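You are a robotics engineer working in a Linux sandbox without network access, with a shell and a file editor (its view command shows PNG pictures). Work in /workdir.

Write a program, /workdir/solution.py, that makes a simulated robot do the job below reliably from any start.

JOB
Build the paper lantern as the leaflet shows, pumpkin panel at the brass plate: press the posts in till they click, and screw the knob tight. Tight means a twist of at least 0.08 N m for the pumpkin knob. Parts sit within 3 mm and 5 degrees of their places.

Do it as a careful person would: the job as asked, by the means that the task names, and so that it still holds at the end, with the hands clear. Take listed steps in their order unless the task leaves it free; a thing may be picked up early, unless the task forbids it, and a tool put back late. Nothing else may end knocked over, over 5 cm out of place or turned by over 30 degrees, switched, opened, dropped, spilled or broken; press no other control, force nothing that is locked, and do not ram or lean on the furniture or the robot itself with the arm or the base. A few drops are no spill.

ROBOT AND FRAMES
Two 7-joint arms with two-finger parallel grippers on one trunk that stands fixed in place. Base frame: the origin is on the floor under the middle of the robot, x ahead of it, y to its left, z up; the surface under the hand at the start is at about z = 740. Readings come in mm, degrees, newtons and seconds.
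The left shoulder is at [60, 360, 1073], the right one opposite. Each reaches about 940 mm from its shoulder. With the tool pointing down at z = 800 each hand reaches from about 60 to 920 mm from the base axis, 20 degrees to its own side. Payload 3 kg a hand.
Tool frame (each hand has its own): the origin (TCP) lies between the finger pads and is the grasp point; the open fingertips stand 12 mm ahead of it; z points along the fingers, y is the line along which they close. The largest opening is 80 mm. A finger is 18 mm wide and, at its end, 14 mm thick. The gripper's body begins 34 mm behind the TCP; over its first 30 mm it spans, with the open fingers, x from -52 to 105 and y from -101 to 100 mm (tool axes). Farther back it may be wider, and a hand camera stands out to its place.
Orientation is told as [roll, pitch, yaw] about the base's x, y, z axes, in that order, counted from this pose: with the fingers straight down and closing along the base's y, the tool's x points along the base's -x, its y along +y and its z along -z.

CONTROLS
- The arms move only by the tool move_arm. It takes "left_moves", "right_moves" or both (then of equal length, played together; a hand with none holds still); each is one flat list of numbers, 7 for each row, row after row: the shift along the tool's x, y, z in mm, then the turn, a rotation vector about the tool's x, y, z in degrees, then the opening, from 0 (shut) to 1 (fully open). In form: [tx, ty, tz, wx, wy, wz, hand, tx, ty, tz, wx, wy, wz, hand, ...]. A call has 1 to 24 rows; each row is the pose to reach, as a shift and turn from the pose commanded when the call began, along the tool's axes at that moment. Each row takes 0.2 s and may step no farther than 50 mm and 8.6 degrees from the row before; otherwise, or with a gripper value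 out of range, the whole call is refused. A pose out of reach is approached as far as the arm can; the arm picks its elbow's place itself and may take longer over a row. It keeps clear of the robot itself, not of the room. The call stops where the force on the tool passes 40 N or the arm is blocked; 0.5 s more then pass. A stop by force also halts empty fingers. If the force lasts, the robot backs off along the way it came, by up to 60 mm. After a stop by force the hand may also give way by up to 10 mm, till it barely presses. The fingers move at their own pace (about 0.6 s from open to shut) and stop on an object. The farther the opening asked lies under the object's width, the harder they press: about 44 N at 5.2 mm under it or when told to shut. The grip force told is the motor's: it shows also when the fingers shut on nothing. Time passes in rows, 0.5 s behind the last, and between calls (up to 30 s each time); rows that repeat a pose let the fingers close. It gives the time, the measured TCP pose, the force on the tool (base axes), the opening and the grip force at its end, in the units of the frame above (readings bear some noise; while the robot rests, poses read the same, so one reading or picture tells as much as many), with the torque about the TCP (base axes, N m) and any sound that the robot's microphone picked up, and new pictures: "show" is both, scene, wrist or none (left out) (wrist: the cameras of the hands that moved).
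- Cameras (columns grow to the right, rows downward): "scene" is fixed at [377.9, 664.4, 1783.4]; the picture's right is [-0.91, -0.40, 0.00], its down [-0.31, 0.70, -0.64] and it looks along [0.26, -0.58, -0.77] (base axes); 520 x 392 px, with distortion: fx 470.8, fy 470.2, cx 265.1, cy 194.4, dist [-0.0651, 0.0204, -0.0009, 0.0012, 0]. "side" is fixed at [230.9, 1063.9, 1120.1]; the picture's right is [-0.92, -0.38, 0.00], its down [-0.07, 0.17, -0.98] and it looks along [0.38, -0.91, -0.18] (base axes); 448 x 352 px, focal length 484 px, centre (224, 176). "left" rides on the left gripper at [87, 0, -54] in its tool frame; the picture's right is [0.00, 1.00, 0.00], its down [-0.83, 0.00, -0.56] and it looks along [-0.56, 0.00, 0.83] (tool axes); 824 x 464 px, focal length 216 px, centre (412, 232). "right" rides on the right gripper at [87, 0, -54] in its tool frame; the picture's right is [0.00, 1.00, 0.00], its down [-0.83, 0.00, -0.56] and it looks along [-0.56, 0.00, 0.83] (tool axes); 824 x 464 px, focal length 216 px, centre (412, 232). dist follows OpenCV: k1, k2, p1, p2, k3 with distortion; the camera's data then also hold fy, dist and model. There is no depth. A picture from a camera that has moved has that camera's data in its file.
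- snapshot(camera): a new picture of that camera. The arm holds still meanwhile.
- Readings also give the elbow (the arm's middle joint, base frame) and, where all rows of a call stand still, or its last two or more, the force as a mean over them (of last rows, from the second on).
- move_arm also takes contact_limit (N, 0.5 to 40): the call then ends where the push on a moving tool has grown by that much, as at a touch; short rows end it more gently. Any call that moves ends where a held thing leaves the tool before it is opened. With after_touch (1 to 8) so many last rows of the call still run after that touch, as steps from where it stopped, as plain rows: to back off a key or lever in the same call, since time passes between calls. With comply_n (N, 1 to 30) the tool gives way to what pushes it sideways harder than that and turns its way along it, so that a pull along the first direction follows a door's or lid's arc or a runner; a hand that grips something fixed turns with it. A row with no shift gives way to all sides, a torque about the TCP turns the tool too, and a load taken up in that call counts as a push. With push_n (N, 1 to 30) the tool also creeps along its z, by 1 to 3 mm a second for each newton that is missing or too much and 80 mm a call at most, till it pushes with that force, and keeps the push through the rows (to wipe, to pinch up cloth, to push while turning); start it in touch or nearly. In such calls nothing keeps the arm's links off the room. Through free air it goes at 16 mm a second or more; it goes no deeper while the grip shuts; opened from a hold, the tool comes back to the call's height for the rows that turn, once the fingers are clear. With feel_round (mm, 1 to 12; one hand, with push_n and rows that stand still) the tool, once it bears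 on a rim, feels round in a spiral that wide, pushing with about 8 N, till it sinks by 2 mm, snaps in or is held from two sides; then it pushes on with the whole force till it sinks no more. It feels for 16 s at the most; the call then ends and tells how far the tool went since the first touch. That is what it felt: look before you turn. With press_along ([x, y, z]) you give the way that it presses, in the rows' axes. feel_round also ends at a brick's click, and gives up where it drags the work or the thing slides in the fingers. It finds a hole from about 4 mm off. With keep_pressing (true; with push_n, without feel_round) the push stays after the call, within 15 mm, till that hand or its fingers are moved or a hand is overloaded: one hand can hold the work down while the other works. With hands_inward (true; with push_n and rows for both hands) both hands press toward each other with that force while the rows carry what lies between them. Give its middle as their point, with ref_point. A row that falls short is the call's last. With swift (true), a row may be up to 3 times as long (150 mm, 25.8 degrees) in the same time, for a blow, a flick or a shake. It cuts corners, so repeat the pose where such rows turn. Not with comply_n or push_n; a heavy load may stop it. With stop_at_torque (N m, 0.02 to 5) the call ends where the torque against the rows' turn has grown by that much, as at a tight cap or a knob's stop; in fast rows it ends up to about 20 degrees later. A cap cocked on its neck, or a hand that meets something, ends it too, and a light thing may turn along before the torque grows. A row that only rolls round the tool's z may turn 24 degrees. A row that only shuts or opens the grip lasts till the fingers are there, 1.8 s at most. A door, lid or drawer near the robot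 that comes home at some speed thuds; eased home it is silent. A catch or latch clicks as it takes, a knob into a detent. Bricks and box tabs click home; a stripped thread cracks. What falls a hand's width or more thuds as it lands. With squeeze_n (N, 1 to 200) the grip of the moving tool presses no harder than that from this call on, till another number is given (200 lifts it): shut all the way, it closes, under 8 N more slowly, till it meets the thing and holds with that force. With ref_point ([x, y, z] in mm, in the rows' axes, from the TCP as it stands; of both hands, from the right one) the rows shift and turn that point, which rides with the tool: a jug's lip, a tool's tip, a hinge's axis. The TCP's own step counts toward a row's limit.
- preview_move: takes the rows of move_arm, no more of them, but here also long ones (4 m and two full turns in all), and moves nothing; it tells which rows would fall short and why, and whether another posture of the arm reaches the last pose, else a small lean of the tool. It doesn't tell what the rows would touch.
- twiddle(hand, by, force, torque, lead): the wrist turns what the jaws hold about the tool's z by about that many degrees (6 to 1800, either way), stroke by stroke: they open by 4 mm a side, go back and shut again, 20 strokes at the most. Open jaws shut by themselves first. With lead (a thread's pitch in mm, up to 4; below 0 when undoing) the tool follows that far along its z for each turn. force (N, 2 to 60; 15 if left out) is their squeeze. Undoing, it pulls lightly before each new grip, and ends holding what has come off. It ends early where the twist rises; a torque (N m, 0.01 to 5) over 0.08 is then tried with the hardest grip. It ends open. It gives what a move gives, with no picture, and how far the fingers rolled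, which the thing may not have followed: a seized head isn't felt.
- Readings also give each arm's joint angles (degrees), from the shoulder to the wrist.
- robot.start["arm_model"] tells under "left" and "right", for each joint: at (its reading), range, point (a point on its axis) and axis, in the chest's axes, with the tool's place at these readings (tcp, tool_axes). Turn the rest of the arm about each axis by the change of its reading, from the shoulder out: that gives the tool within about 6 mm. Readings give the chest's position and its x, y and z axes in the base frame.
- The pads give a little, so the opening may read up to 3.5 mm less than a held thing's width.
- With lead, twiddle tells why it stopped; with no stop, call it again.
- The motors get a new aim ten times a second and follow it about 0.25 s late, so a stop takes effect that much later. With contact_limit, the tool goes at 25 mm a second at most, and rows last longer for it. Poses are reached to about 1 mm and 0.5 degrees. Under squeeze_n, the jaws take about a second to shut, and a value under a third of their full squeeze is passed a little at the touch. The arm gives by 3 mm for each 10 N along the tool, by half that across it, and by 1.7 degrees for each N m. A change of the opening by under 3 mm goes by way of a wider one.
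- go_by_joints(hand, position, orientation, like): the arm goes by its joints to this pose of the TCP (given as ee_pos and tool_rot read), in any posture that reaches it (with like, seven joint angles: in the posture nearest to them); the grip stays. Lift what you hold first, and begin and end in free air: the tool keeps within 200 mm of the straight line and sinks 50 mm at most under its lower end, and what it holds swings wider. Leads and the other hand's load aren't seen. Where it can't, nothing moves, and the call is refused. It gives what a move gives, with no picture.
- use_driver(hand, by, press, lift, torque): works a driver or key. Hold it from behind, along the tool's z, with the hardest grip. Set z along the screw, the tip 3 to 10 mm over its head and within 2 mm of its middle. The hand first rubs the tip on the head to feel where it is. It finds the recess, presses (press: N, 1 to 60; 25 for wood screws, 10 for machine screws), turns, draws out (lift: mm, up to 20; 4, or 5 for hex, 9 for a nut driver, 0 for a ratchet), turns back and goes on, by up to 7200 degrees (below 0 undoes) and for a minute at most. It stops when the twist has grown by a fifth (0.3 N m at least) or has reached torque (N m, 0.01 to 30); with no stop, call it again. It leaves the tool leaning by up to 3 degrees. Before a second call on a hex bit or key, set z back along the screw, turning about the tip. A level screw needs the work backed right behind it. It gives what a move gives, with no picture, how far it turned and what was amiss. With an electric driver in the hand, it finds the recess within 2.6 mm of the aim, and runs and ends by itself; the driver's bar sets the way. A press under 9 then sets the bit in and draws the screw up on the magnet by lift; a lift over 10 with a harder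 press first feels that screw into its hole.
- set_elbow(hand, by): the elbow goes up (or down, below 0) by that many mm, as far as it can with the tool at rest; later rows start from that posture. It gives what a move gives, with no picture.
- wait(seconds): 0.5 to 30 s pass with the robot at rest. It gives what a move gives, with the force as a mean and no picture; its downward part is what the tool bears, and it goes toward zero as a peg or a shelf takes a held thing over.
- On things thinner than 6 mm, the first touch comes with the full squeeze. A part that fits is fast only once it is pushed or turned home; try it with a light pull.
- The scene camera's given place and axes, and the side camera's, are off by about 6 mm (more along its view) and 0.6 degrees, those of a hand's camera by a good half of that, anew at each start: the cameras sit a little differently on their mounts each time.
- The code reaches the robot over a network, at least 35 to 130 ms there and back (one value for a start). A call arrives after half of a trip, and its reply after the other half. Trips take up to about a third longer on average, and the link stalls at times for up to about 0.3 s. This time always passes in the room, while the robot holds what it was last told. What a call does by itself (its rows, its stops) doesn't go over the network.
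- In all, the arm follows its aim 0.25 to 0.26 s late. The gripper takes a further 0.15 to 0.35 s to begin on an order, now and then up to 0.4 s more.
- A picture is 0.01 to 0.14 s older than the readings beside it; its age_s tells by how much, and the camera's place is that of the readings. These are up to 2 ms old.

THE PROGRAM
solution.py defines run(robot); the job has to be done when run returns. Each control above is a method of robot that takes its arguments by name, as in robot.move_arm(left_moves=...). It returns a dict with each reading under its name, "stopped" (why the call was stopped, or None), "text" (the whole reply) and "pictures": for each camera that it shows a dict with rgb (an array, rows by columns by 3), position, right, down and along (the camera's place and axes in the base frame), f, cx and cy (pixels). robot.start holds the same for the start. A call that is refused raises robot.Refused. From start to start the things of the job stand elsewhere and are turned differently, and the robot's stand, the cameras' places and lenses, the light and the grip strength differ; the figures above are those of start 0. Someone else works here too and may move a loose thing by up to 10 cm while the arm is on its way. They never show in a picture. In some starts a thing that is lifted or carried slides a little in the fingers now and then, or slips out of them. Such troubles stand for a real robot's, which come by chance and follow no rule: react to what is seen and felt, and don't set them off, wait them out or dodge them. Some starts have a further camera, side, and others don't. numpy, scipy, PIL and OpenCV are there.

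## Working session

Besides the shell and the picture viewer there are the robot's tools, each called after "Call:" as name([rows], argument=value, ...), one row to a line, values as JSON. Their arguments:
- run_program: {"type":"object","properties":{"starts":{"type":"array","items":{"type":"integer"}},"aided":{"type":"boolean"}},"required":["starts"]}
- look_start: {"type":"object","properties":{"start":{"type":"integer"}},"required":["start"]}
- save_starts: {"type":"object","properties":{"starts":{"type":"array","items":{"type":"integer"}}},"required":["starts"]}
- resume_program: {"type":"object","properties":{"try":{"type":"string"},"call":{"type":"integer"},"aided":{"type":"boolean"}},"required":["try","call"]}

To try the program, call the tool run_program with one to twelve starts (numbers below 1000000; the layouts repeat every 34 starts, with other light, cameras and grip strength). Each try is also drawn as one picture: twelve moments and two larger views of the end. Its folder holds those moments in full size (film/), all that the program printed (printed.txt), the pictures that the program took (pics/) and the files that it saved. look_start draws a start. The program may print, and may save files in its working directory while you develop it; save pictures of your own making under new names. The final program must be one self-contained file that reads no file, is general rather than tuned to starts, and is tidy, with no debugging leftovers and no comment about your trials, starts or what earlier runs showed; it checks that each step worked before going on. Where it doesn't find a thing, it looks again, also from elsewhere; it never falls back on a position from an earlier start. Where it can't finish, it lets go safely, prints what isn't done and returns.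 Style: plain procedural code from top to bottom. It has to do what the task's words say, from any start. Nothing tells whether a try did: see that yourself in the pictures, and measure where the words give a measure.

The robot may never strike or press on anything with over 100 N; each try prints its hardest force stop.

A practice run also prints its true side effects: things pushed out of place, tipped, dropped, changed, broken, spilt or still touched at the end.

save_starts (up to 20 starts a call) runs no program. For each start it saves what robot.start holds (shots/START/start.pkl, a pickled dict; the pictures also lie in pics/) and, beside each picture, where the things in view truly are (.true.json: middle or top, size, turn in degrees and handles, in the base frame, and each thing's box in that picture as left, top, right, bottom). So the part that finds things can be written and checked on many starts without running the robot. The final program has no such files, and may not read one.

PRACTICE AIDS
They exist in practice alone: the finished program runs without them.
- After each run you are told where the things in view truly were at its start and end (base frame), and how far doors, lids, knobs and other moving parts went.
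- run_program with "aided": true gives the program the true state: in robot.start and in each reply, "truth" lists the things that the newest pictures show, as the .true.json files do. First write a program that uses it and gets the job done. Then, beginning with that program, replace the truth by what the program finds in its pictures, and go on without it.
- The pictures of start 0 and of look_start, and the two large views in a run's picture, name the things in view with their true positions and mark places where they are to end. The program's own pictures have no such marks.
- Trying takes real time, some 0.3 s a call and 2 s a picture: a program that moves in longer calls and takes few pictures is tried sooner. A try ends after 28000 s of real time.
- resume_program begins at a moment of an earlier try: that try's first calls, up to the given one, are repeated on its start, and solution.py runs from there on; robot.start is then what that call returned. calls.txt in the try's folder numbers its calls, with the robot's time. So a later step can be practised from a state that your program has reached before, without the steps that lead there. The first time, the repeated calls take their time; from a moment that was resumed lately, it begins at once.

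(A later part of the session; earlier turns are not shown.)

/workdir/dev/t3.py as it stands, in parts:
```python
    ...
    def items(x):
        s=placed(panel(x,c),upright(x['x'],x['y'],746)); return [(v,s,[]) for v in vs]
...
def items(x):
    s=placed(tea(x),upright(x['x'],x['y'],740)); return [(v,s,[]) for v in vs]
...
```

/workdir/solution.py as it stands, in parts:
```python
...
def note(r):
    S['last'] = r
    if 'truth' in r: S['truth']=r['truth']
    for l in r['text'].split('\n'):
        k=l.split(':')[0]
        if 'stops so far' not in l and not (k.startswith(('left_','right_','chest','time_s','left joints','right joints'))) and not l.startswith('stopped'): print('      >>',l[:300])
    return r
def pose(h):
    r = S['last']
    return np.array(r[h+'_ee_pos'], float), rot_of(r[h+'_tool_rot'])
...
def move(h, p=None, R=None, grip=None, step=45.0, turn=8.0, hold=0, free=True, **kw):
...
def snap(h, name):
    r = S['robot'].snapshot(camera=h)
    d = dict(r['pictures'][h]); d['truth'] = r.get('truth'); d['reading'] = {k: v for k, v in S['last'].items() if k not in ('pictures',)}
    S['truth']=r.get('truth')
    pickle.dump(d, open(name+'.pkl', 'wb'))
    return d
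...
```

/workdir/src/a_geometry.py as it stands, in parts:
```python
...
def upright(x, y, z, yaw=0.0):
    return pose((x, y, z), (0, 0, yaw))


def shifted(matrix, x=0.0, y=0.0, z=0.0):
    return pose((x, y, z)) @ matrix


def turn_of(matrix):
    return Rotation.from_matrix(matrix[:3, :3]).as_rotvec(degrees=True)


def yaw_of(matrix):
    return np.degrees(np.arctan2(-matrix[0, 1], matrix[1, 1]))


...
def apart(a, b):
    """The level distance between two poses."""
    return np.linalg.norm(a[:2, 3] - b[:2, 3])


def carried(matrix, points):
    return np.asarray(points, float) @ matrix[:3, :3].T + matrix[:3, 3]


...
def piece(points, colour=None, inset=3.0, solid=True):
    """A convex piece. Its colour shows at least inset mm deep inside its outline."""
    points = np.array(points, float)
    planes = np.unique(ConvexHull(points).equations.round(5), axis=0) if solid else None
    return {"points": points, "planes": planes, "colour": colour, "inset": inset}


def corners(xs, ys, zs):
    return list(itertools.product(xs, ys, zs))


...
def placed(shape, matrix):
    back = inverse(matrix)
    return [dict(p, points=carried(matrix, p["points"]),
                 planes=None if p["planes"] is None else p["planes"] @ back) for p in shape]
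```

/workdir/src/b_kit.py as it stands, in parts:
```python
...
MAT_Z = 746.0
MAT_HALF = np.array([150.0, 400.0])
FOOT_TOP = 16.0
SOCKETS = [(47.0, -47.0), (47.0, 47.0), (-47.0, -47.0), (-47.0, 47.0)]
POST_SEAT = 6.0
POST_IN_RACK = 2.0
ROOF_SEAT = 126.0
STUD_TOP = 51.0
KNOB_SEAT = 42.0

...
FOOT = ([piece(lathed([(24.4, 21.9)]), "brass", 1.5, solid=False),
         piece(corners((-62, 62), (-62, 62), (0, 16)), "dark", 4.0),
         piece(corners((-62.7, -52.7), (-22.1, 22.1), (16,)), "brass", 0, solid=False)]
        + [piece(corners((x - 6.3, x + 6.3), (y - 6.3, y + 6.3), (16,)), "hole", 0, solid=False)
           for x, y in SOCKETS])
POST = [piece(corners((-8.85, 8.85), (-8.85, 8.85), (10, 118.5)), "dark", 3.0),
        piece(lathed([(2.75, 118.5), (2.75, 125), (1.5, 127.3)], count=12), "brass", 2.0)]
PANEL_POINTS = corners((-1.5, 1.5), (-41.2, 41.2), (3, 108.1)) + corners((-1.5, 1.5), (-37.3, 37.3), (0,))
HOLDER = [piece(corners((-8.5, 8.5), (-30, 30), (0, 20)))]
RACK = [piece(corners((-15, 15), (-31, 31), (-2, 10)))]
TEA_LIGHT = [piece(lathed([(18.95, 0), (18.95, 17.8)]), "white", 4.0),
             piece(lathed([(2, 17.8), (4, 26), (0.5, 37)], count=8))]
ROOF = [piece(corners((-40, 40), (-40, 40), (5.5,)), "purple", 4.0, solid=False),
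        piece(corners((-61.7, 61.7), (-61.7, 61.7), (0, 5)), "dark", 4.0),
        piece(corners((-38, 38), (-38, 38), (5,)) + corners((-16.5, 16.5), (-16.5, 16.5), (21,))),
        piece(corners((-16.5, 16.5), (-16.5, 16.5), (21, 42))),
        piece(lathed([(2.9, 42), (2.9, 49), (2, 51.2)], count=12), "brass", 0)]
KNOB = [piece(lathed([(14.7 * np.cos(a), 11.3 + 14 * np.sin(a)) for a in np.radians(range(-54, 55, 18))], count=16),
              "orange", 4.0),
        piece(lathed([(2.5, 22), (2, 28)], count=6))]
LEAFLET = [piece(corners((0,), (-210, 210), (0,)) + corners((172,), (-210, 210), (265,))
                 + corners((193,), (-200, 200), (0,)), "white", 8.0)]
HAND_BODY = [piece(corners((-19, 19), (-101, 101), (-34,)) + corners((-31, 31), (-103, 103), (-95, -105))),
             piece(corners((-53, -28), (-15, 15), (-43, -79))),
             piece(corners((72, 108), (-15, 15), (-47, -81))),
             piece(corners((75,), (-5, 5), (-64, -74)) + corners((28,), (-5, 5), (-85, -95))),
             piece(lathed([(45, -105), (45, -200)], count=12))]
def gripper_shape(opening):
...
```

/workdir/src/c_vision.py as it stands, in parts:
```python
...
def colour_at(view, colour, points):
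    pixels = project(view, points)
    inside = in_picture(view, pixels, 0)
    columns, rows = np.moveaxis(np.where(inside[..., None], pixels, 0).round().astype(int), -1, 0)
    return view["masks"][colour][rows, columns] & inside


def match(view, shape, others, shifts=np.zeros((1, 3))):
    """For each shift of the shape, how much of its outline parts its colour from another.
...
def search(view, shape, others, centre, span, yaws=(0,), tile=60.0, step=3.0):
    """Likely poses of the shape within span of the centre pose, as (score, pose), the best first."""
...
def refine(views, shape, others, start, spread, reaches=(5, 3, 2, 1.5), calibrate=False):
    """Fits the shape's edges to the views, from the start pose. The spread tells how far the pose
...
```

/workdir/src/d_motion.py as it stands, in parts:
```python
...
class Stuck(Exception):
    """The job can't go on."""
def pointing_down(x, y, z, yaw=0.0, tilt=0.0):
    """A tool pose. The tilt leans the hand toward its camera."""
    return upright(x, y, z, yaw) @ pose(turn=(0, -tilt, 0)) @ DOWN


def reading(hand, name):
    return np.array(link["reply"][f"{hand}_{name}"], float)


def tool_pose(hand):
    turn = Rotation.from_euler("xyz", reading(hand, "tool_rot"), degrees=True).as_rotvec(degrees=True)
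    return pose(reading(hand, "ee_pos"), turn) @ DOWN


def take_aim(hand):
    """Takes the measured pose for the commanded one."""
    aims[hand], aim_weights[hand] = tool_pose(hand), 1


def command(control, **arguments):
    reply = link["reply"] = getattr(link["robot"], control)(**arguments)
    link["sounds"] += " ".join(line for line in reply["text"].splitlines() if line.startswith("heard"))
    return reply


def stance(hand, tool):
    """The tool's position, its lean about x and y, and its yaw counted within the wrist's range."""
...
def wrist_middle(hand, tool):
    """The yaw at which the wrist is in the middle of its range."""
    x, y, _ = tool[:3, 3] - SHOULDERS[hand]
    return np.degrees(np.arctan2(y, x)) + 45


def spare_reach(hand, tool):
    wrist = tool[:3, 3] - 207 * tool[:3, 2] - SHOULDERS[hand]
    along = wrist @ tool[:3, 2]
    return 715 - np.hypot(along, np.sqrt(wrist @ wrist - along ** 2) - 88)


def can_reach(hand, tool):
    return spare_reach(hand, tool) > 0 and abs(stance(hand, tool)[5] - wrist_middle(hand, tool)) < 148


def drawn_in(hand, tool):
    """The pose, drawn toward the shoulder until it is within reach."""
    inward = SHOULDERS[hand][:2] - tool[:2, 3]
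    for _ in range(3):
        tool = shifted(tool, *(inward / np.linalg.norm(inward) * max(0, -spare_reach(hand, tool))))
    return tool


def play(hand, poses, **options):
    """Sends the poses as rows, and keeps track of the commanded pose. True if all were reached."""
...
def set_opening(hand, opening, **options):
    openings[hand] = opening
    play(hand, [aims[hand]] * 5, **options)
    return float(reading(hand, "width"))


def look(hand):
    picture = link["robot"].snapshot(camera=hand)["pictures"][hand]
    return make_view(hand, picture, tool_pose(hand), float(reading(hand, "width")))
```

```bash
cd /workdir; cat >> src/b_kit.py <<'E'


def part(shape, **facts):
    """What is known of a part. To find it: the height it rests at, the yaws to try, the stand it
    sits in, and how far its pose may be off. To grip it: the hands, the height of the grip, the
    width there, and the yaws, tilts and slides of the hand that hold it well. To fit it: its seat
    in the lantern, how deep it goes in, and the push that takes it there."""
    return {"shape": shape, "level": MAT_Z, "yaws": (0,), "stand": [], "spread": (5, 5, 0, 0, 0, 5),
            "hands": ("right", "left"), "squeeze": 60, "grip_yaws": range(0, 360, 15), "tilts": (0,),
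            "slides": (0,), "asides": (0,), "push": 4, "has_front": False, **facts}


def post(x, y):
    return part(POST, level=MAT_Z + POST_IN_RACK, stand=RACK, spread=(4, 4, 0, 0.3, 0.3, 3), hands=("left", "right"),
                height=104, width=17.6, opening=40, grip_yaws=(0, 180), tilts=(0, 8, 16, -8, -16, 24),
                seat=upright(x, y, POST_SEAT), depth=10, push=12)


def panel(colour, side, hands):
    return part([piece(PANEL_POINTS, colour)], stand=HOLDER, spread=(4, 4, 0, 0, 0.5, 3), hands=hands,
                height=97, width=2.4, opening=25, grip_yaws=(90, -90), tilts=(0, 8, -8, 16, -16, 22, -22, 28, -28),
                slides=(0, 10, -10, 20, -20), seat=upright(0, 0, 0, side) @ upright(-47, 0, FOOT_TOP), depth=109,
                has_front=True)


def kit():
    """The parts in the order of the leaflet's steps."""
    return {"foot": part(FOOT, yaws=range(-45, 45, 15), height=29.4, width=46.1, opening=64, squeeze=30,
                         tilts=(0, 6, -6, 12, -12), has_front=True),
            **{f"post {number}": post(x, y) for number, (x, y) in enumerate(SOCKETS, 1)},
            "tea light": part(TEA_LIGHT, level=MAT_Z - 2, spread=(5, 5, 4, 3, 3, 0), height=19.5, width=36.3,
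                              opening=58, squeeze=30, asides=(0, 8, -8, 14, -14), seat=upright(0, 0, FOOT_TOP),
                              depth=6),
            "acorn panel": panel("red", -90, ("right", "left")),
            "leaf panel": panel("green", 180, ("left", "right")),
            "bat panel": panel("purple", 90, ("right", "left")),
            "pumpkin panel": panel("orange", 0, ("left", "right")),
            "roof": part(ROOF, yaws=range(-40, 50, 10), spread=(5, 5, 1, 0.5, 0.5, 5), height=36, width=33.8,
                         opening=55, grip_yaws=(0, 90, 180, 270), tilts=(0, 10, -10), asides=(0, 8, -8, 14, -14),
                         seat=upright(0, 0, ROOF_SEAT), depth=8, push=6),
            "knob": part(KNOB, spread=(5, 5, 2, 0, 0, 0), height=15.5, width=27.7, opening=50, squeeze=30,
                         asides=(0, 8, -8, 14, -14), seat=upright(0, 0, ROOF_SEAT + KNOB_SEAT), depth=9)}
E
cat > src/e_finding.py <<'E'


# ---------------------------------------------------------------- finding

# Poses (x, y, z, yaw) from which a hand's camera overlooks its side of the table.
LOOKOUTS = {"right": [(560, -130, 1030, 0), (590, -390, 1030, 0), (780, -400, 1010, 90)],
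            "left": [(560, 230, 1030, 0), (680, 380, 1010, -90)]}
FURTHER_LOOKOUTS = {"right": [(780, -200, 1010, 0), (750, -300, 1010, 170), (560, -450, 1010, 90), (620, -80, 1010, 150)],
                    "left": [(780, 230, 1010, 0), (720, 200, 1010, 150), (560, 100, 1010, 60), (500, 300, 1010, -60)]}
RESTS = {"left": (430, 380, 1050), "right": (430, -380, 1050)}
TABLE_MIDDLE = upright(700, 0, 0)
TABLE_SPAN = (210, 570)

things = {}


def body_of(name):
    return placed(things[name]["shape"], things[name]["pose"])


def scenery(*left_out):
    return [p for name, thing in things.items() if "pose" in thing and name not in left_out for p in body_of(name)]


def rest(hand):
    if apart(aims[hand], pose(RESTS[hand])) > 5:
        travel(hand, pointing_down(*RESTS[hand]))


def travel(hand, target, load=()):
    """Takes the hand, and the load in it, to the target, over the top of everything on the table."""
    if apart(target, pose(RESTS[hand])) > 5:
        rest("left" if hand == "right" else "right")
    points = np.vstack([p["points"] for p in gripper_shape(80) + list(load)])
    hang = max(-(points @ tool[2, :3]).min() for tool in (aims[hand], target))
    on_table = scenery("leaflet", *[name for name, thing in things.items() if thing.get("held") is not None])
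    level = max([MAT_Z + 135] + [p["points"][:, 2].max() for p in on_table]) + 15 + hang
    way = [drawn_in(hand, shifted(tool, z=max(0, level - tool[2, 3]))) for tool in (aims[hand], target)]
    near = apart(aims[hand], target) < 12 and np.linalg.norm(turn_of(inverse(aims[hand]) @ target)) < 6
    return move(hand, *([] if near else way), target)


def look_from(hand, spots):
    views = []
    for spot in spots:
        travel(hand, drawn_in(hand, pointing_down(*spot)))
        views.append(look(hand))
    return views


def best_pose(name, views, centre, span):
    """The pose of the thing on which the two clearest views agree, or None."""
    thing = things[name]
    shape, others = thing["shape"] + thing["stand"], scenery(name)
    starts, found = [], []
    for view in views:
        for score, start in search(view, shape, others, centre, span, thing["yaws"])[:2]:
            if score > 0.5 and all(apart(start, other) > 8 for other in starts):
                starts.append(start)
    for start in starts:
        where, share = refine(views, shape, others, start, thing["spread"])
        scores = sorted(match(view, placed(shape, where), others)[0] for view in views)[-2:]
        note("candidate", name, where, share, scores)
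        if scores[0] > 0.55 and scores[-1] > 0.7:
            found.append((sum(scores) + share, where))
    return max(found, key=lambda item: item[0])[1] if found else None


def find(name, views=()):
    """Searches the whole table for the thing, with more views from elsewhere until it shows."""
    thing = things[name]
    thing.pop("pose", None)
    views = list(views)
    for lookouts in [{}] * bool(views) + [LOOKOUTS] * (not views) + [FURTHER_LOOKOUTS]:
        for hand, spots in lookouts.items():
            views += look_from(hand, spots)
        where = best_pose(name, views, shifted(TABLE_MIDDLE, z=thing["level"]), TABLE_SPAN)
        if where is not None:
            thing["pose"] = where
            return
    raise Stuck(f"the {name} is not to be found")


def measure(name, view):
    """Measures the thing from close by, also if it has been moved. False if it is not near."""
    thing = things[name]
    others = scenery(name)
    where, share = refine([view], thing["shape"], others, thing["pose"], thing["spread"], (8, 5, 3, 2, 1.5))
    score = match(view, placed(thing["shape"], where), others)[0]
    note("measure", name, where, share, score)
    if share < 0.5 or score < 0.5:
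        where = best_pose(name, [view], upright(*thing["pose"][:2, 3], thing["level"], yaw_of(thing["pose"])), (130, 130))
    if where is not None:
        thing["pose"] = where
    return where is not None


def turn_plate_forward(views):
    """Of the foot's four sides, the one that isn't dark has the brass plate."""
    plate = corners((-60, -57, -55), (-15, -5, 5, 15), (FOOT_TOP,))
    things["foot"]["pose"] = min((things["foot"]["pose"] @ upright(0, 0, 0, yaw) for yaw in (0, 90, 180, 270)),
                                 key=lambda side: sum(colour_at(v, "dark", carried(side, plate)).sum() for v in views))


def calibrate(hand):
    """Finds how the hand's camera sits on its mount, from views all round the foot."""
    for _ in range(3):
        foot = things["foot"]["pose"]
        bearing = wrist_middle(hand, foot) - 45
        spots = [(*carried(upright(*foot[:2, 3], 0, bearing + yaw), (-short, 0, 0))[:2], z, bearing + yaw)
                 for yaw, short, z in ((-85, 20, 910), (0, 10, 980), (0, 60, 910), (85, 20, 910), (150, 20, 940))]
        views = look_from(hand, spots)
        mounts[hand] = CAMERA_MOUNT.copy()
        where, share = refine(views, FOOT, [], foot, (10, 10, 0, 0, 0, 5), (12, 8, 5, 3, 2, 1.5, 1.5), calibrate=True)
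        shares = [refine([view], FOOT, [], where, (0.2, 0.2, 0, 0, 0, 0.1), (1.5,))[1] for view in views]
        note("calibrate", hand, where, share, shares, inverse(CAMERA_MOUNT) @ mounts[hand])
        if min(shares) > 0.45:
            things["foot"]["pose"] = where
            return views
        find("foot")
        turn_plate_forward(views[-1:])
    raise Stuck(f"the {hand} camera's views of the foot don't agree")


def find_mat(views):
    """The middle of the cutting mat, from the ground that shows its colour."""
    xs, ys = np.arange(400, 1000, 3.0), np.arange(-700, 700, 3.0)
    ground = np.stack([*np.meshgrid(xs, ys, indexing="ij"), np.full((len(xs), len(ys)), MAT_Z)], axis=-1)
    green = np.any([colour_at(view, "mat", ground) for view in views], axis=0).astype(np.uint8)
    count, labels, stats, _ = cv2.connectedComponentsWithStats(cv2.morphologyEx(green, cv2.MORPH_OPEN, np.ones((7, 7))))
    if count < 2:
        raise Stuck("the mat is not to be found")
    middle, size, angle = cv2.minAreaRect(ground[labels == 1 + stats[1:, 4].argmax()][:, :2].astype(np.float32))
    note("mat", middle, size, angle)
    return upright(*middle, MAT_Z, (angle + 45) % 90 - 45)


def survey():
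    """Calibrates both cameras and finds every part. Returns the mat's pose."""
    things.update(kit())
    things["stands"] = part([], pose=np.eye(4))
    views = look_from("right", LOOKOUTS["right"][::-1])
    find("foot", views)
    turn_plate_forward(views)
    calibrate("right")
    calibrate("left")
    views += look_from("left", LOOKOUTS["left"])
    mat = find_mat(views)
    leaflets = [item for view in views for item in search(view, LEAFLET, [], mat @ upright(200, 0, -6), (90, 330))[:1]]
    if leaflets:
        things["leaflet"] = part(LEAFLET, pose=max(leaflets, key=lambda item: item[0])[1])
        note("leaflet", things["leaflet"]["pose"], [s for s, _ in leaflets])
    for name in sorted(list(kit())[1:], key=lambda name: -np.ptp(things[name]["shape"][0]["points"], axis=0).sum()):
        find(name, views)
        things["stands"]["shape"] += placed(things[name]["stand"], things[name]["pose"])
        things[name]["stand"] = []
    posts = [name for name in things if name.startswith("post")]
    for name, where in zip(posts, sorted((things[name]["pose"] for name in posts), key=lambda p: p[1, 3])):
        things[name]["pose"] = where
    return mat
E
cat > src/f_planning.py <<'E'


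# ---------------------------------------------------------------- planning

def surface_points(shape, spacing=6.0):
    points = []
    for p in shape:
        for a, b, c in p["points"][ConvexHull(p["points"]).simplices]:
            count = int(max(np.linalg.norm([a - b, b - c, c - a], axis=1)) / spacing) + 1
            points += [a + (i * (b - a) + j * (c - a)) / count for i in range(count + 1) for j in range(count + 1 - i)]
    points = np.array(points)
    return points[np.unique((points / (0.7 * spacing)).round(), axis=0, return_index=True)[1]]


BODY_POINTS = surface_points(HAND_BODY)
FINGER_POINTS = surface_points(gripper_shape(0)[-2:], 4.0)


def clearance(points, pieces, limit=20.0):
    """How far the points stay from the pieces, up to the limit."""
    low, high = points.min(axis=0) - limit, points.max(axis=0) + limit
    for p in pieces:
        if p["planes"] is not None and (p["points"].max(axis=0) > low).all() and (p["points"].min(axis=0) < high).all():
            limit = min(limit, (points @ p["planes"][:, :3].T + p["planes"][:, 3]).max(axis=1).min())
    return limit


def comes_down_clear(tool, opening, others, own, margin):
    """Whether the hand can come straight down to this pose round the own pieces, clear of all else."""
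    finger = FINGER_POINTS + (0, opening / 2, 0)
    fingers, body = carried(tool, np.vstack([finger, finger * (1, -1, 1)])), carried(tool, BODY_POINTS)
    return body[:, 2].min() > MAT_Z + margin and all(
        clearance(fingers + (0, 0, up), others, margin) >= margin
        and clearance(body + (0, 0, up), others + own, margin) >= margin for up in (0, 20, 45, 75, 105))


def grips(thing, tilts):
    """The ways to grip the thing, the plainest first: (hand, yaw, tool pose in the thing's frame, aside)."""
    def oddness(way):
        hand, yaw, tilt, slide, aside = way
        turned = abs((yaw_of(thing["pose"]) + yaw + 180) % 360 - 180)
        return 40 * thing["hands"].index(hand) + abs(tilt) + abs(slide) / 2 + abs(aside) + turned / 40

    for hand, yaw, tilt, slide, aside in sorted(itertools.product(
            thing["hands"], thing["grip_yaws"], tilts, thing["slides"], thing["asides"]), key=oddness):
        yield hand, yaw, upright(0, 0, thing["height"], yaw) @ pointing_down(slide, 0, 0, 0, tilt), aside


def plan_grip(name, goal, tilts=None):
    """A grip with which a hand can both take the thing and put it at the goal, or None."""
    thing = things[name]
    others = scenery(name)

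    def works(hand, where, grip, opening, rise):
        return (can_reach(hand, where @ grip) and can_reach(hand, shifted(where @ grip, z=rise))
                and comes_down_clear(where @ grip, opening, others, placed(thing["shape"], where), margin))

    for margin in (9.0, 5.0, 2.5):
        for hand, yaw, grip, aside in grips(thing, tilts or thing["tilts"]):
            opening = min(80, thing["opening"] + 2 * abs(aside))
            if works(hand, thing["pose"], grip @ pose((0, aside, 0)), opening, 50):
                for turn in (0,) if thing["has_front"] else (-yaw, 90 - yaw, -90 - yaw, 180 - yaw):
                    if works(hand, goal @ upright(0, 0, 3, turn), grip, thing["opening"], thing.get("depth", 0) + 30):
                        note("plan", name, hand, yaw, stance(hand, thing["pose"] @ grip), aside, turn, margin)
                        return {"hand": hand, "grip": grip, "aside": aside, "opening": opening, "turn": turn}
    return None


def mat_spots(mat, border, step):
    half = MAT_HALF - border
    return [mat @ upright(x, y, 0) for x in np.arange(-half[0], half[0], step) for y in np.arange(-half[1], half[1], step)]


def in_the_way(name, where, spot):
    """Whether the loose thing, standing there, would hinder the foot's move to the spot or the work there."""
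    radius = np.linalg.norm(things[name]["shape"][0]["points"][:, :2], axis=1).max() + (30 if name == "roof" else 0)
    track = np.linspace(things["foot"]["pose"][:2, 3], spot[:2, 3], 12)
    return abs(track - where[:2, 3]).max(axis=1).min() < 72 + radius or apart(where, spot) < 115 + 0.7 * radius


def choose_spot(mat):
    """Where on the mat to build: near the foot, with room, and where both hands reach every side."""
    fixed = [thing["pose"] for name, thing in things.items() if "post" in name or "panel" in name]
    spots = [spot for spot in mat_spots(mat, 72, 6.0) if min(apart(spot, other) for other in fixed) > 112
             and spare_reach("left", spot @ pointing_down(47, 0, 240)) > 4
             and spare_reach("right", spot @ pointing_down(0, 47, 240)) > 4]
    if not spots:
        raise Stuck("there is no free spot on the mat that both hands reach")
    return min(spots, key=lambda spot: apart(spot, things["foot"]["pose"])
               + 100 * sum(in_the_way(name, things[name]["pose"], spot) for name in LOOSE))


def parking_spots(name, mat, spot):
    """Free places on the mat for a loose thing, the roomiest first."""
    others = [p["points"][:, :2] for p in scenery(name, "leaflet")]
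    border = 90 if name == "roof" else 30

    def merit(where):
        room = min(np.linalg.norm(np.clip(where[:2, 3], p.min(axis=0), p.max(axis=0)) - where[:2, 3]) for p in others)
        return min(room, border + 60) + 0.3 * min(apart(where, spot), 180) - 0.05 * apart(where, things[name]["pose"])

    return sorted((where for where in mat_spots(mat, border, 15.0) if not in_the_way(name, where, spot)
                   and spare_reach("right", where @ pointing_down(0, 0, 20)) > 10), key=merit, reverse=True)[:3]
E
sed -i 's/^KNOB_SEAT = 42.0/KNOB_SEAT = 42.0\nLOOSE = ("tea light", "knob", "roof")/' src/b_kit.py
cat > src/g_job.py <<'E'


# ---------------------------------------------------------------- handling

def approach(name, plan):
    """Brings the open hand round the thing, measuring it on the way. False if it has moved."""
    thing, hand = things[name], plan["hand"]
    grip = plan["grip"] @ pose((0, plan["aside"], 0))
    planned = thing["pose"]
    top = max(p["points"][:, 2].max() for p in thing["shape"]) - thing["height"]
    openings[hand] = plan["opening"]
    for rise in (max(top + 35, MAT_Z + 160 - (planned @ grip)[2, 3]), top + 22, 0):
        target = shifted(thing["pose"] @ grip, z=rise)
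        if rise > top + 22:
            arrived = travel(hand, drawn_in(hand, target))
        else:
            arrived = move(hand, target, step=5, contact_limit=4)
        if not measure(name, look(hand)):
            find(name)
            return False
        moved = apart(thing["pose"], planned) > 8 or np.linalg.norm(turn_of(inverse(planned) @ thing["pose"])) > 10
        if moved or not arrived:
            return False
    return apart(thing["pose"] @ grip, tool_pose(hand)) < 2.5


def close_on(name, plan):
    """Shuts the hand and notes how the thing lies in it. False if the width is not the thing's."""
    thing, hand = things[name], plan["hand"]
    slack = inverse(tool_pose(hand)) @ thing["pose"] @ plan["grip"]
    width = set_opening(hand, 0, squeeze_n=thing["squeeze"])
    note("closed", name, width, slack)
    if not abs(width - thing["width"]) < 2:
        set_opening(hand, plan["opening"])
        return False
    thing["held"] = pose(slack[:3, 3] * (1, 0, 1), (0, turn_of(slack)[1], 0)) @ inverse(plan["grip"])
    return True


def holds(name, hand):
    return abs(reading(hand, "width") - things[name]["width"]) < 2


def let_go(name, hand):
    thing = things[name]
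    thing["pose"] = tool_pose(hand) @ thing.pop("held")
    set_opening(hand, thing["opening"])
    move(hand, drawn_in(hand, shifted(aims[hand], z=45)), step=10)


def pick(name, goal, tilts=None):
    """Takes the thing with a grip that suits the goal. Returns the plan, or None if there is no such grip."""
    for _ in range(6):
        plan = plan_grip(name, goal, tilts)
        if plan is None:
            return None
        if approach(name, plan) and close_on(name, plan):
            return plan
        move(plan["hand"], drawn_in(plan["hand"], shifted(aims[plan["hand"]], z=45)), step=10)
    raise Stuck(f"the {name} can't be gripped")


def carry(name, hand, where):
    """Takes the held thing to this pose. False if it is lost on the way."""
    thing = things[name]
    travel(hand, drawn_in(hand, where @ inverse(thing["held"])), placed(thing["shape"], thing["held"]))
    return holds(name, hand)


def lift(name, hand):
    move(hand, drawn_in(hand, shifted(aims[hand], z=26)), step=6)
    return holds(name, hand)


def measure_held(name, view):
    """Measures how the thing lies in the hand."""
    thing = things[name]
    shape = placed(thing["shape"], thing["held"])
    where, share = refine([view], shape, scenery(name), view["tool"], (0.5, 0.3, 0.5, 0.1, 0.3, 0.2), (3, 2, 1.5))
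    loose, share2 = refine([view], shape, scenery(name), view["tool"], (5, 0.3, 5, 0.1, 5, 0.2), (8, 5, 3, 2, 1.5))
    note("held", name, inverse(view["tool"]) @ where, share, inverse(view["tool"]) @ loose, share2)
    thing["held"] = inverse(view["tool"]) @ where @ thing["held"]
    thing["pose"] = view["tool"] @ thing["held"]


def lost(name, hand):
    things[name].pop("held")
    set_opening(hand, things[name]["opening"])
    find(name)


def park(name, mat, spot):
    """Moves a loose thing to a free place on the mat."""
    for goal in parking_spots(name, mat, spot):
        plan = pick(name, goal, (0, 4, -4, 8, -8, 12, -12, 20, -20, 30, -30))
        if plan is not None:
            hand, goal = plan["hand"], goal @ upright(0, 0, 0, plan["turn"])
            if lift(name, hand) and carry(name, hand, shifted(goal, z=12)):
                move(hand, shifted(goal, z=-10) @ inverse(things[name]["held"]), step=1.5, contact_limit=3)
                let_go(name, hand)
                if measure(name, look(hand)):
                    return
                return find(name)
            return lost(name, hand)
    raise Stuck(f"the {name} is out of the hands' reach")


# ---------------------------------------------------------------- the leaflet's steps

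def set_foot(mat):
    """Slides the foot, by its ring, to a spot where both hands can work on it."""
    foot = things["foot"]
    spot = choose_spot(mat)
    note("spot", spot)
    for _ in range(4):
        for name in LOOSE:
            if in_the_way(name, things[name]["pose"], spot):
                park(name, mat, spot)
        if apart(foot["pose"], spot) < 4 and abs(yaw_of(inverse(spot) @ foot["pose"])) < 5:
            return
        start = foot["pose"]
        plan = pick("foot", spot)
        if plan is None:
            break
        hand = plan["hand"]
        if apart(foot["pose"], start) < 8:
            move(hand, spot @ inverse(foot["held"]), step=6, turn=4, contact_limit=12)
        let_go("foot", hand)
        foot["pose"] = upright(*foot["pose"][:2, 3], MAT_Z, yaw_of(foot["pose"]))
        if not measure("foot", look(hand)):
            find("foot")
    raise Stuck("the foot can't be brought within reach")


def seat_of(name, turn=0):
    return things["foot"]["pose"] @ things[name]["seat"] @ upright(0, 0, 0, turn)


def above_seat(name, hand):
    return (tool_pose(hand) @ things[name]["held"])[2, 3] - seat_of(name)[2, 3]


def line_up(name, plan):
    """Brings the held part right over its seat, measuring both. False if the part is lost."""
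    thing, hand = things[name], plan["hand"]
    gaps = [110, 14] if name == "tea light" else [30, 10]
    for _ in range(6):
        aimed = seat_of(name, plan["turn"]) @ inverse(thing["held"])
        if not carry(name, hand, shifted(seat_of(name, plan["turn"]), z=thing["depth"] + gaps[0])):
            return False
        view = look(hand)
        measure_held(name, view)
        if not measure("foot", view):
            find("foot")
        elif apart(aimed, seat_of(name, plan["turn"]) @ inverse(thing["held"])) < 5:
            gaps.pop(0)
            if not gaps:
                return True
    raise Stuck(f"the {name} can't be lined up with its seat")


def lower_in(name, plan):
    """Lowers the held part into its seat, until it bears. Returns how far it stays above the seat."""
    thing, hand = things[name], plan["hand"]
    tool = seat_of(name, plan["turn"]) @ inverse(thing["held"])
    move(hand, shifted(tool, z=thing["depth"] + 5))
    link["sounds"] = ""
    stages = [(thing["depth"] - 12, 1.5), (6, 5.0)] if thing["depth"] > 20 else []
    for height, step in stages + [(-7, 1.0)]:
        if not move(hand, shifted(tool, z=height), step=step, contact_limit=thing["push"]):
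            break
    note("lowered", name, above_seat(name, hand), inverse(tool) @ tool_pose(hand), reading(hand, "ft_force"), reading(hand, "ft_torque"), link["sounds"])
    return above_seat(name, hand)


def screw_tight(hand):
    """Runs the knob down its stud, then presses the lantern on the mat and twists the knob home."""
    command("move_arm", **{hand + "_moves": [v for i in (1, 2, 3, 4, 5, 6) for v in (0, 0, 0, 0, 0, 7.0 * i, 0)]}, push_n=3)
    note("started", above_seat("knob", hand))
    for _ in range(4):
        reply = command("twiddle", hand=hand, by=1080, force=20, torque=0.07, lead=1.0)
        note("twiddled", above_seat("knob", hand), reply["stopped"], reply["fingers rolled"])
        if reply["stopped"]:
            break
    take_aim(hand)
    openings[hand] = things["knob"]["opening"]
    move(hand, shifted(aims[hand], z=35), step=10)
    things["knob"].pop("held")
    things["knob"]["pose"] = seat_of("knob")
    measure("foot", look(hand))
    x, y, z = seat_of("knob")[:3, 3]
    tool = pointing_down(x, y, z + things["knob"]["height"] + 0.5, wrist_middle(hand, aims[hand]) + 60)
    move(hand, shifted(tool, z=35))
    move(hand, tool, step=3, contact_limit=4)
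    set_opening(hand, 0, squeeze_n=40)
    move(hand, shifted(tool, z=-4), step=1)
    note("pressed", reading(hand, "ft_force"), reading(hand, "width"))
    twist = 0.0
    for _ in range(35):
        play(hand, [aims[hand] @ pose(turn=(0, 0, 3))] * 8)
        twist = reading(hand, "ft_torque")[2]
        note("twist", twist, reading(hand, "ft_force"), reading(hand, "width"), tool_pose(hand))
        if twist > 0.2:
            break
    move(hand, shifted(aims[hand], z=4), step=1)
    set_opening(hand, things["knob"]["opening"])
    move(hand, shifted(aims[hand], z=45), step=10)
    return twist


def sits(name, hand):
    """Looks whether the part sits in its seat."""
    thing = things[name]
    x, y, z, _, _, yaw = stance(hand, aims[hand])
    travel(hand, drawn_in(hand, pointing_down(*things["foot"]["pose"][:2, 3], max(z, MAT_Z + 185), yaw)))
    view = look(hand)
    thing["pose"] = seat_of(name)
    measure("foot", view)
    where, share = refine([view], thing["shape"], scenery(name), seat_of(name), (2, 2, 2, 0.5, 0.5, 1), (5, 3, 2, 1.5))
    note("sits", name, inverse(seat_of(name)) @ where, share, match(view, placed(thing["shape"], seat_of(name)), scenery(name)))
    return True


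def fit(name, mat):
    """Fetches the part and fits it to the lantern."""
    thing = things[name]
    for _ in range(4):
        plan = pick(name, seat_of(name))
        if plan is None and name in LOOSE:
            park(name, mat, things["foot"]["pose"])
            continue
        if plan is None:
            break
        hand = plan["hand"]
        if not lift(name, hand):
            lost(name, hand)
            continue
        for _ in range(4):
            if not line_up(name, plan):
                break
            if lower_in(name, plan) < (12 if name == "knob" else 2.5):
                break
            move(hand, shifted(aims[hand], z=thing["depth"] + 10 - above_seat(name, hand)), step=5)
        else:
            raise Stuck(f"the {name} doesn't go in")
        if not holds(name, hand):
            lost(name, hand)
            continue
        if name == "knob":
            screw_tight(hand)
        else:
            let_go(name, hand)
        if sits(name, hand):
            things["foot"]["shape"] = things["foot"]["shape"] + placed(things.pop(name)["shape"], thing["seat"])
            return
    raise Stuck(f"the {name} can't be fitted")


def run(robot):
    link.update(robot=robot, reply=robot.start)
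    things.clear()
    for hand in SHOULDERS:
        take_aim(hand)
        openings[hand] = 80
    try:
        mat = survey()
        set_foot(mat)
        for name in list(kit())[1:]:
            fit(name, mat)
        print("The lantern is built.")
    except Stuck as reason:
        print("Stopped:", reason)
    for hand in SHOULDERS:
        rest(hand)
E
cat > dev/wrap.py <<'E'


# ================================================================ DEV ONLY
import pickle, time, traceback, sys
np.set_printoptions(precision=2, suppress=True, linewidth=250)
_dev = {"n": 0, "truth": {}, "t0": time.time(), "calls": 0, "quiet": False}
def _f(x):
    if isinstance(x, np.ndarray) and x.shape == (4, 4): return f"<{x[0,3]:.1f} {x[1,3]:.1f} {x[2,3]:.1f}|" + " ".join(f"{v:.1f}" for v in turn_of(x)) + ">"
    if isinstance(x, (float, np.floating)): return f"{x:.2f}"
    if isinstance(x, (list, tuple)): return "[" + " ".join(_f(v) for v in x) + "]"
    return str(x)
def note(*a): print(f"{link['reply']['time_s']:.0f}s c{_dev['calls']} p{_dev['n']-1}", *[_f(x) for x in a], flush=True)
class _Robot:
    def __init__(s, r): s.r = r; s.start = r.start; s.Refused = r.Refused
    def __getattr__(s, k):
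        f = getattr(s.r, k)
        def g(**kw):
            r = f(**kw); _dev["calls"] += 1
            for l in r["text"].split("\n"):
                key = l.split(":")[0]
                if k != "snapshot" and not key.startswith(("left_", "right_", "chest", "time_s", "left joints", "right joints", "stops so", "strokes")) and "changed by as much" not in l: print("      >>", l[:260])
            if k == "snapshot":
                h = kw["camera"]; d = dict(r["pictures"][h]); d["truth"] = r.get("truth"); d["hand"] = h
                d["reading"] = {a: b for a, b in link["reply"].items() if a != "pictures"}
                d["things"] = things; d["mounts"] = mounts; d["rgb"] = cv2.imencode(".png", d["rgb"])[1]
                pickle.dump(d, open(f"p{_dev['n']}.pkl", "wb")); _dev["n"] += 1
                for t in r.get("truth") or []:
                    if "board" in t["name"] or "leaflet" in t["name"]: continue
                    now = (tuple(t["centre"]), t["yaw"], t["tilt"]); old = _dev["truth"].setdefault(t["name"], [])
                    if not any(np.linalg.norm(np.subtract(now[0], o[0])) < 1.1 and abs(now[1] - o[1]) < 1.1 and abs(now[2] - o[2]) < 1.1 for o in old[-12:]):
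                        old.append(now); print(f"      TRUE p{_dev['n']-1}", t["name"], *now)
            return r
        return g
_run = run
def run(robot):
    try: _run(_Robot(robot))
    except Exception: traceback.print_exc(file=sys.stdout)
    print("real", round(time.time() - _dev["t0"]), "cpu", round(time.process_time()), "calls", _dev["calls"])
E
cat > mk.sh <<'E'
#!/bin/bash
cd /workdir; cat src/[a-z]_*.py dev/wrap.py $1 > solution.py; python -c "import solution" && wc -l solution.py
E
chmod +x mk.sh; ./mk.sh
```

```text
1081 solution.py
```

Call:
run_program(starts=[1], aided=true)

```text
start 1: the program ran to its end; ended at 323 s after 139 calls; force stops 0; side effects: la post1 is still touched; picture: runs/013_start1/film.png
truly, at the start (base frame, mm): battery tea light middle [638.0, -48.0, 764.0], turned -21.0 degrees; pumpkin lantern panel middle [795.0, 215.0, 800.0], turned -90.0 degrees; bat lantern panel middle [795.0, -255.0, 800.0], turned -90.0 degrees; leaf lantern panel middle [795.0, 345.0, 800.0], turned -90.0 degrees; acorn lantern panel middle [795.0, -125.0, 800.0], turned -90.0 degrees; lantern roof middle [645.0, -333.0, 771.0], turned -8.0 degrees; corner post middle [640.0, 385.0, 812.0], turned -90.0 degrees; corner post middle [640.0, 323.0, 812.0], turned -90.0 degrees; corner post middle [640.0, 261.0, 812.0], turned -90.0 degrees; corner post middle [640.0, 199.0, 812.0], turned -90.0 degrees; pumpkin knob middle [664.0, -152.0, 760.0], turned 140.0 degrees; lantern project board middle [710.0, 45.0, 754.0], turned -90.0 degrees; lantern foot middle [740.0, 45.0, 757.0], turned -90.0 degrees
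truly, at the end (base frame, mm): battery tea light middle [638.0, -48.0, 764.0], turned -21.0 degrees; pumpkin lantern panel middle [795.0, 215.0, 800.0], turned -90.0 degrees; bat lantern panel middle [795.0, -255.0, 800.0], turned -90.0 degrees; leaf lantern panel middle [795.0, 345.0, 800.0], turned -90.0 degrees; acorn lantern panel middle [795.0, -125.0, 800.0], turned -90.0 degrees; lantern roof middle [645.0, -333.0, 771.0], turned -8.0 degrees; corner post middle [640.0, 385.0, 812.0], turned -90.0 degrees; corner post middle [421.0, 376.0, 992.0], turned -90.0 degrees; corner post middle [513.0, 471.0, 975.0], turned -89.0 degrees; corner post middle [514.0, 377.0, 978.0], turned -89.0 degrees; pumpkin knob middle [664.0, -152.0, 760.0], turned 140.0 degrees; lantern foot middle [458.0, 422.0, 925.0], turned -89.0 degrees
trunk or arm so far: 40 N
      TRUE p46 corner post (773.0, 226.0, 954.0) -90.0 7
      TRUE p46 corner post (866.0, 320.0, 939.0) -90.0 8
      TRUE p46 corner post (866.0, 226.0, 942.0) -90.0 8
      TRUE p46 lantern foot (812.0, 271.0, 888.0) -90.0 8
      >> the right forearm leant on something, up to 38 N
      >> hardest press of base, trunk or arm so far: 40 N
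      >> stopped in row 3 (right hand): the arm was blocked; the commanded pose is now the measured one
      >> hardest press of base, trunk or arm so far: 40 N
      >> left hand out of reach, approached as far as the arm can: row 1 (row 1: joint 7 at its end (1 is at the shoulder); short by 4.0 mm and 7.0 degrees)
      >> hardest press of base, trunk or arm so far: 40 N
      TRUE p47 corner post (731.0, 194.0, 954.0) 50.0 8
      TRUE p47 corner post (600.0, 182.0, 939.0) 51.0 8
      TRUE p47 corner post (660.0, 254.0, 941.0) 50.0 8
      TRUE p47 lantern foot (672.0, 184.0, 888.0) 50.0 8
      >> the right forearm leant on something, up to 12 N
      >> hardest press of base, trunk or arm so far: 40 N
      >> stopped in row 3 (right hand): the arm was blocked; the commanded pose is now the measured one
      >> the right forearm leant on something, up to 16 N
      >> hardest press of base, trunk or arm so far: 40 N
      TRUE p48 corner post (556.0, 92.0, 953.0) -30.0 8
      TRUE p48 corner post (521.0, 219.0, 937.0) -29.0 8
      TRUE p48 corner post (602.0, 172.0, 939.0) -29.0 8
      TRUE p48 lantern foot (535.0, 147.0, 887.0) -29.0 8
      >> the right forearm leant on something, up to 52 N
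      >> hardest press of base, trunk or arm so far: 49 N
      >> stopped in row 2 (right hand): the arm was blocked (forearm on something outside); the commanded pose is now the measured one
      >> hardest press of base, trunk or arm so far: 49 N
      TRUE p49 corner post (494.0, 305.0, 951.0) -150.0 9
      TRUE p49 corner post (621.0, 272.0, 935.0) -149.0 9
      TRUE p49 corner post (540.0, 224.0, 937.0) -150.0 9
      TRUE p49 lantern foot (552.0, 295.0, 885.0) -149.0 9
289s c137 p49 candidate foot <594.6 371.4 746.0|0.0 0.0 17.2> 0.06 [0.21 0.26]
Stopped: the foot is not to be found
      >> hardest press of base, trunk or arm so far: 49 N
      >> the right forearm leant on something, up to 23 N
      >> hardest press of base, trunk or arm so far: 49 N
      >> stopped in row 3 (right hand): the arm was blocked; the commanded pose is now the measured one
real 668 cpu 174 calls 139
```

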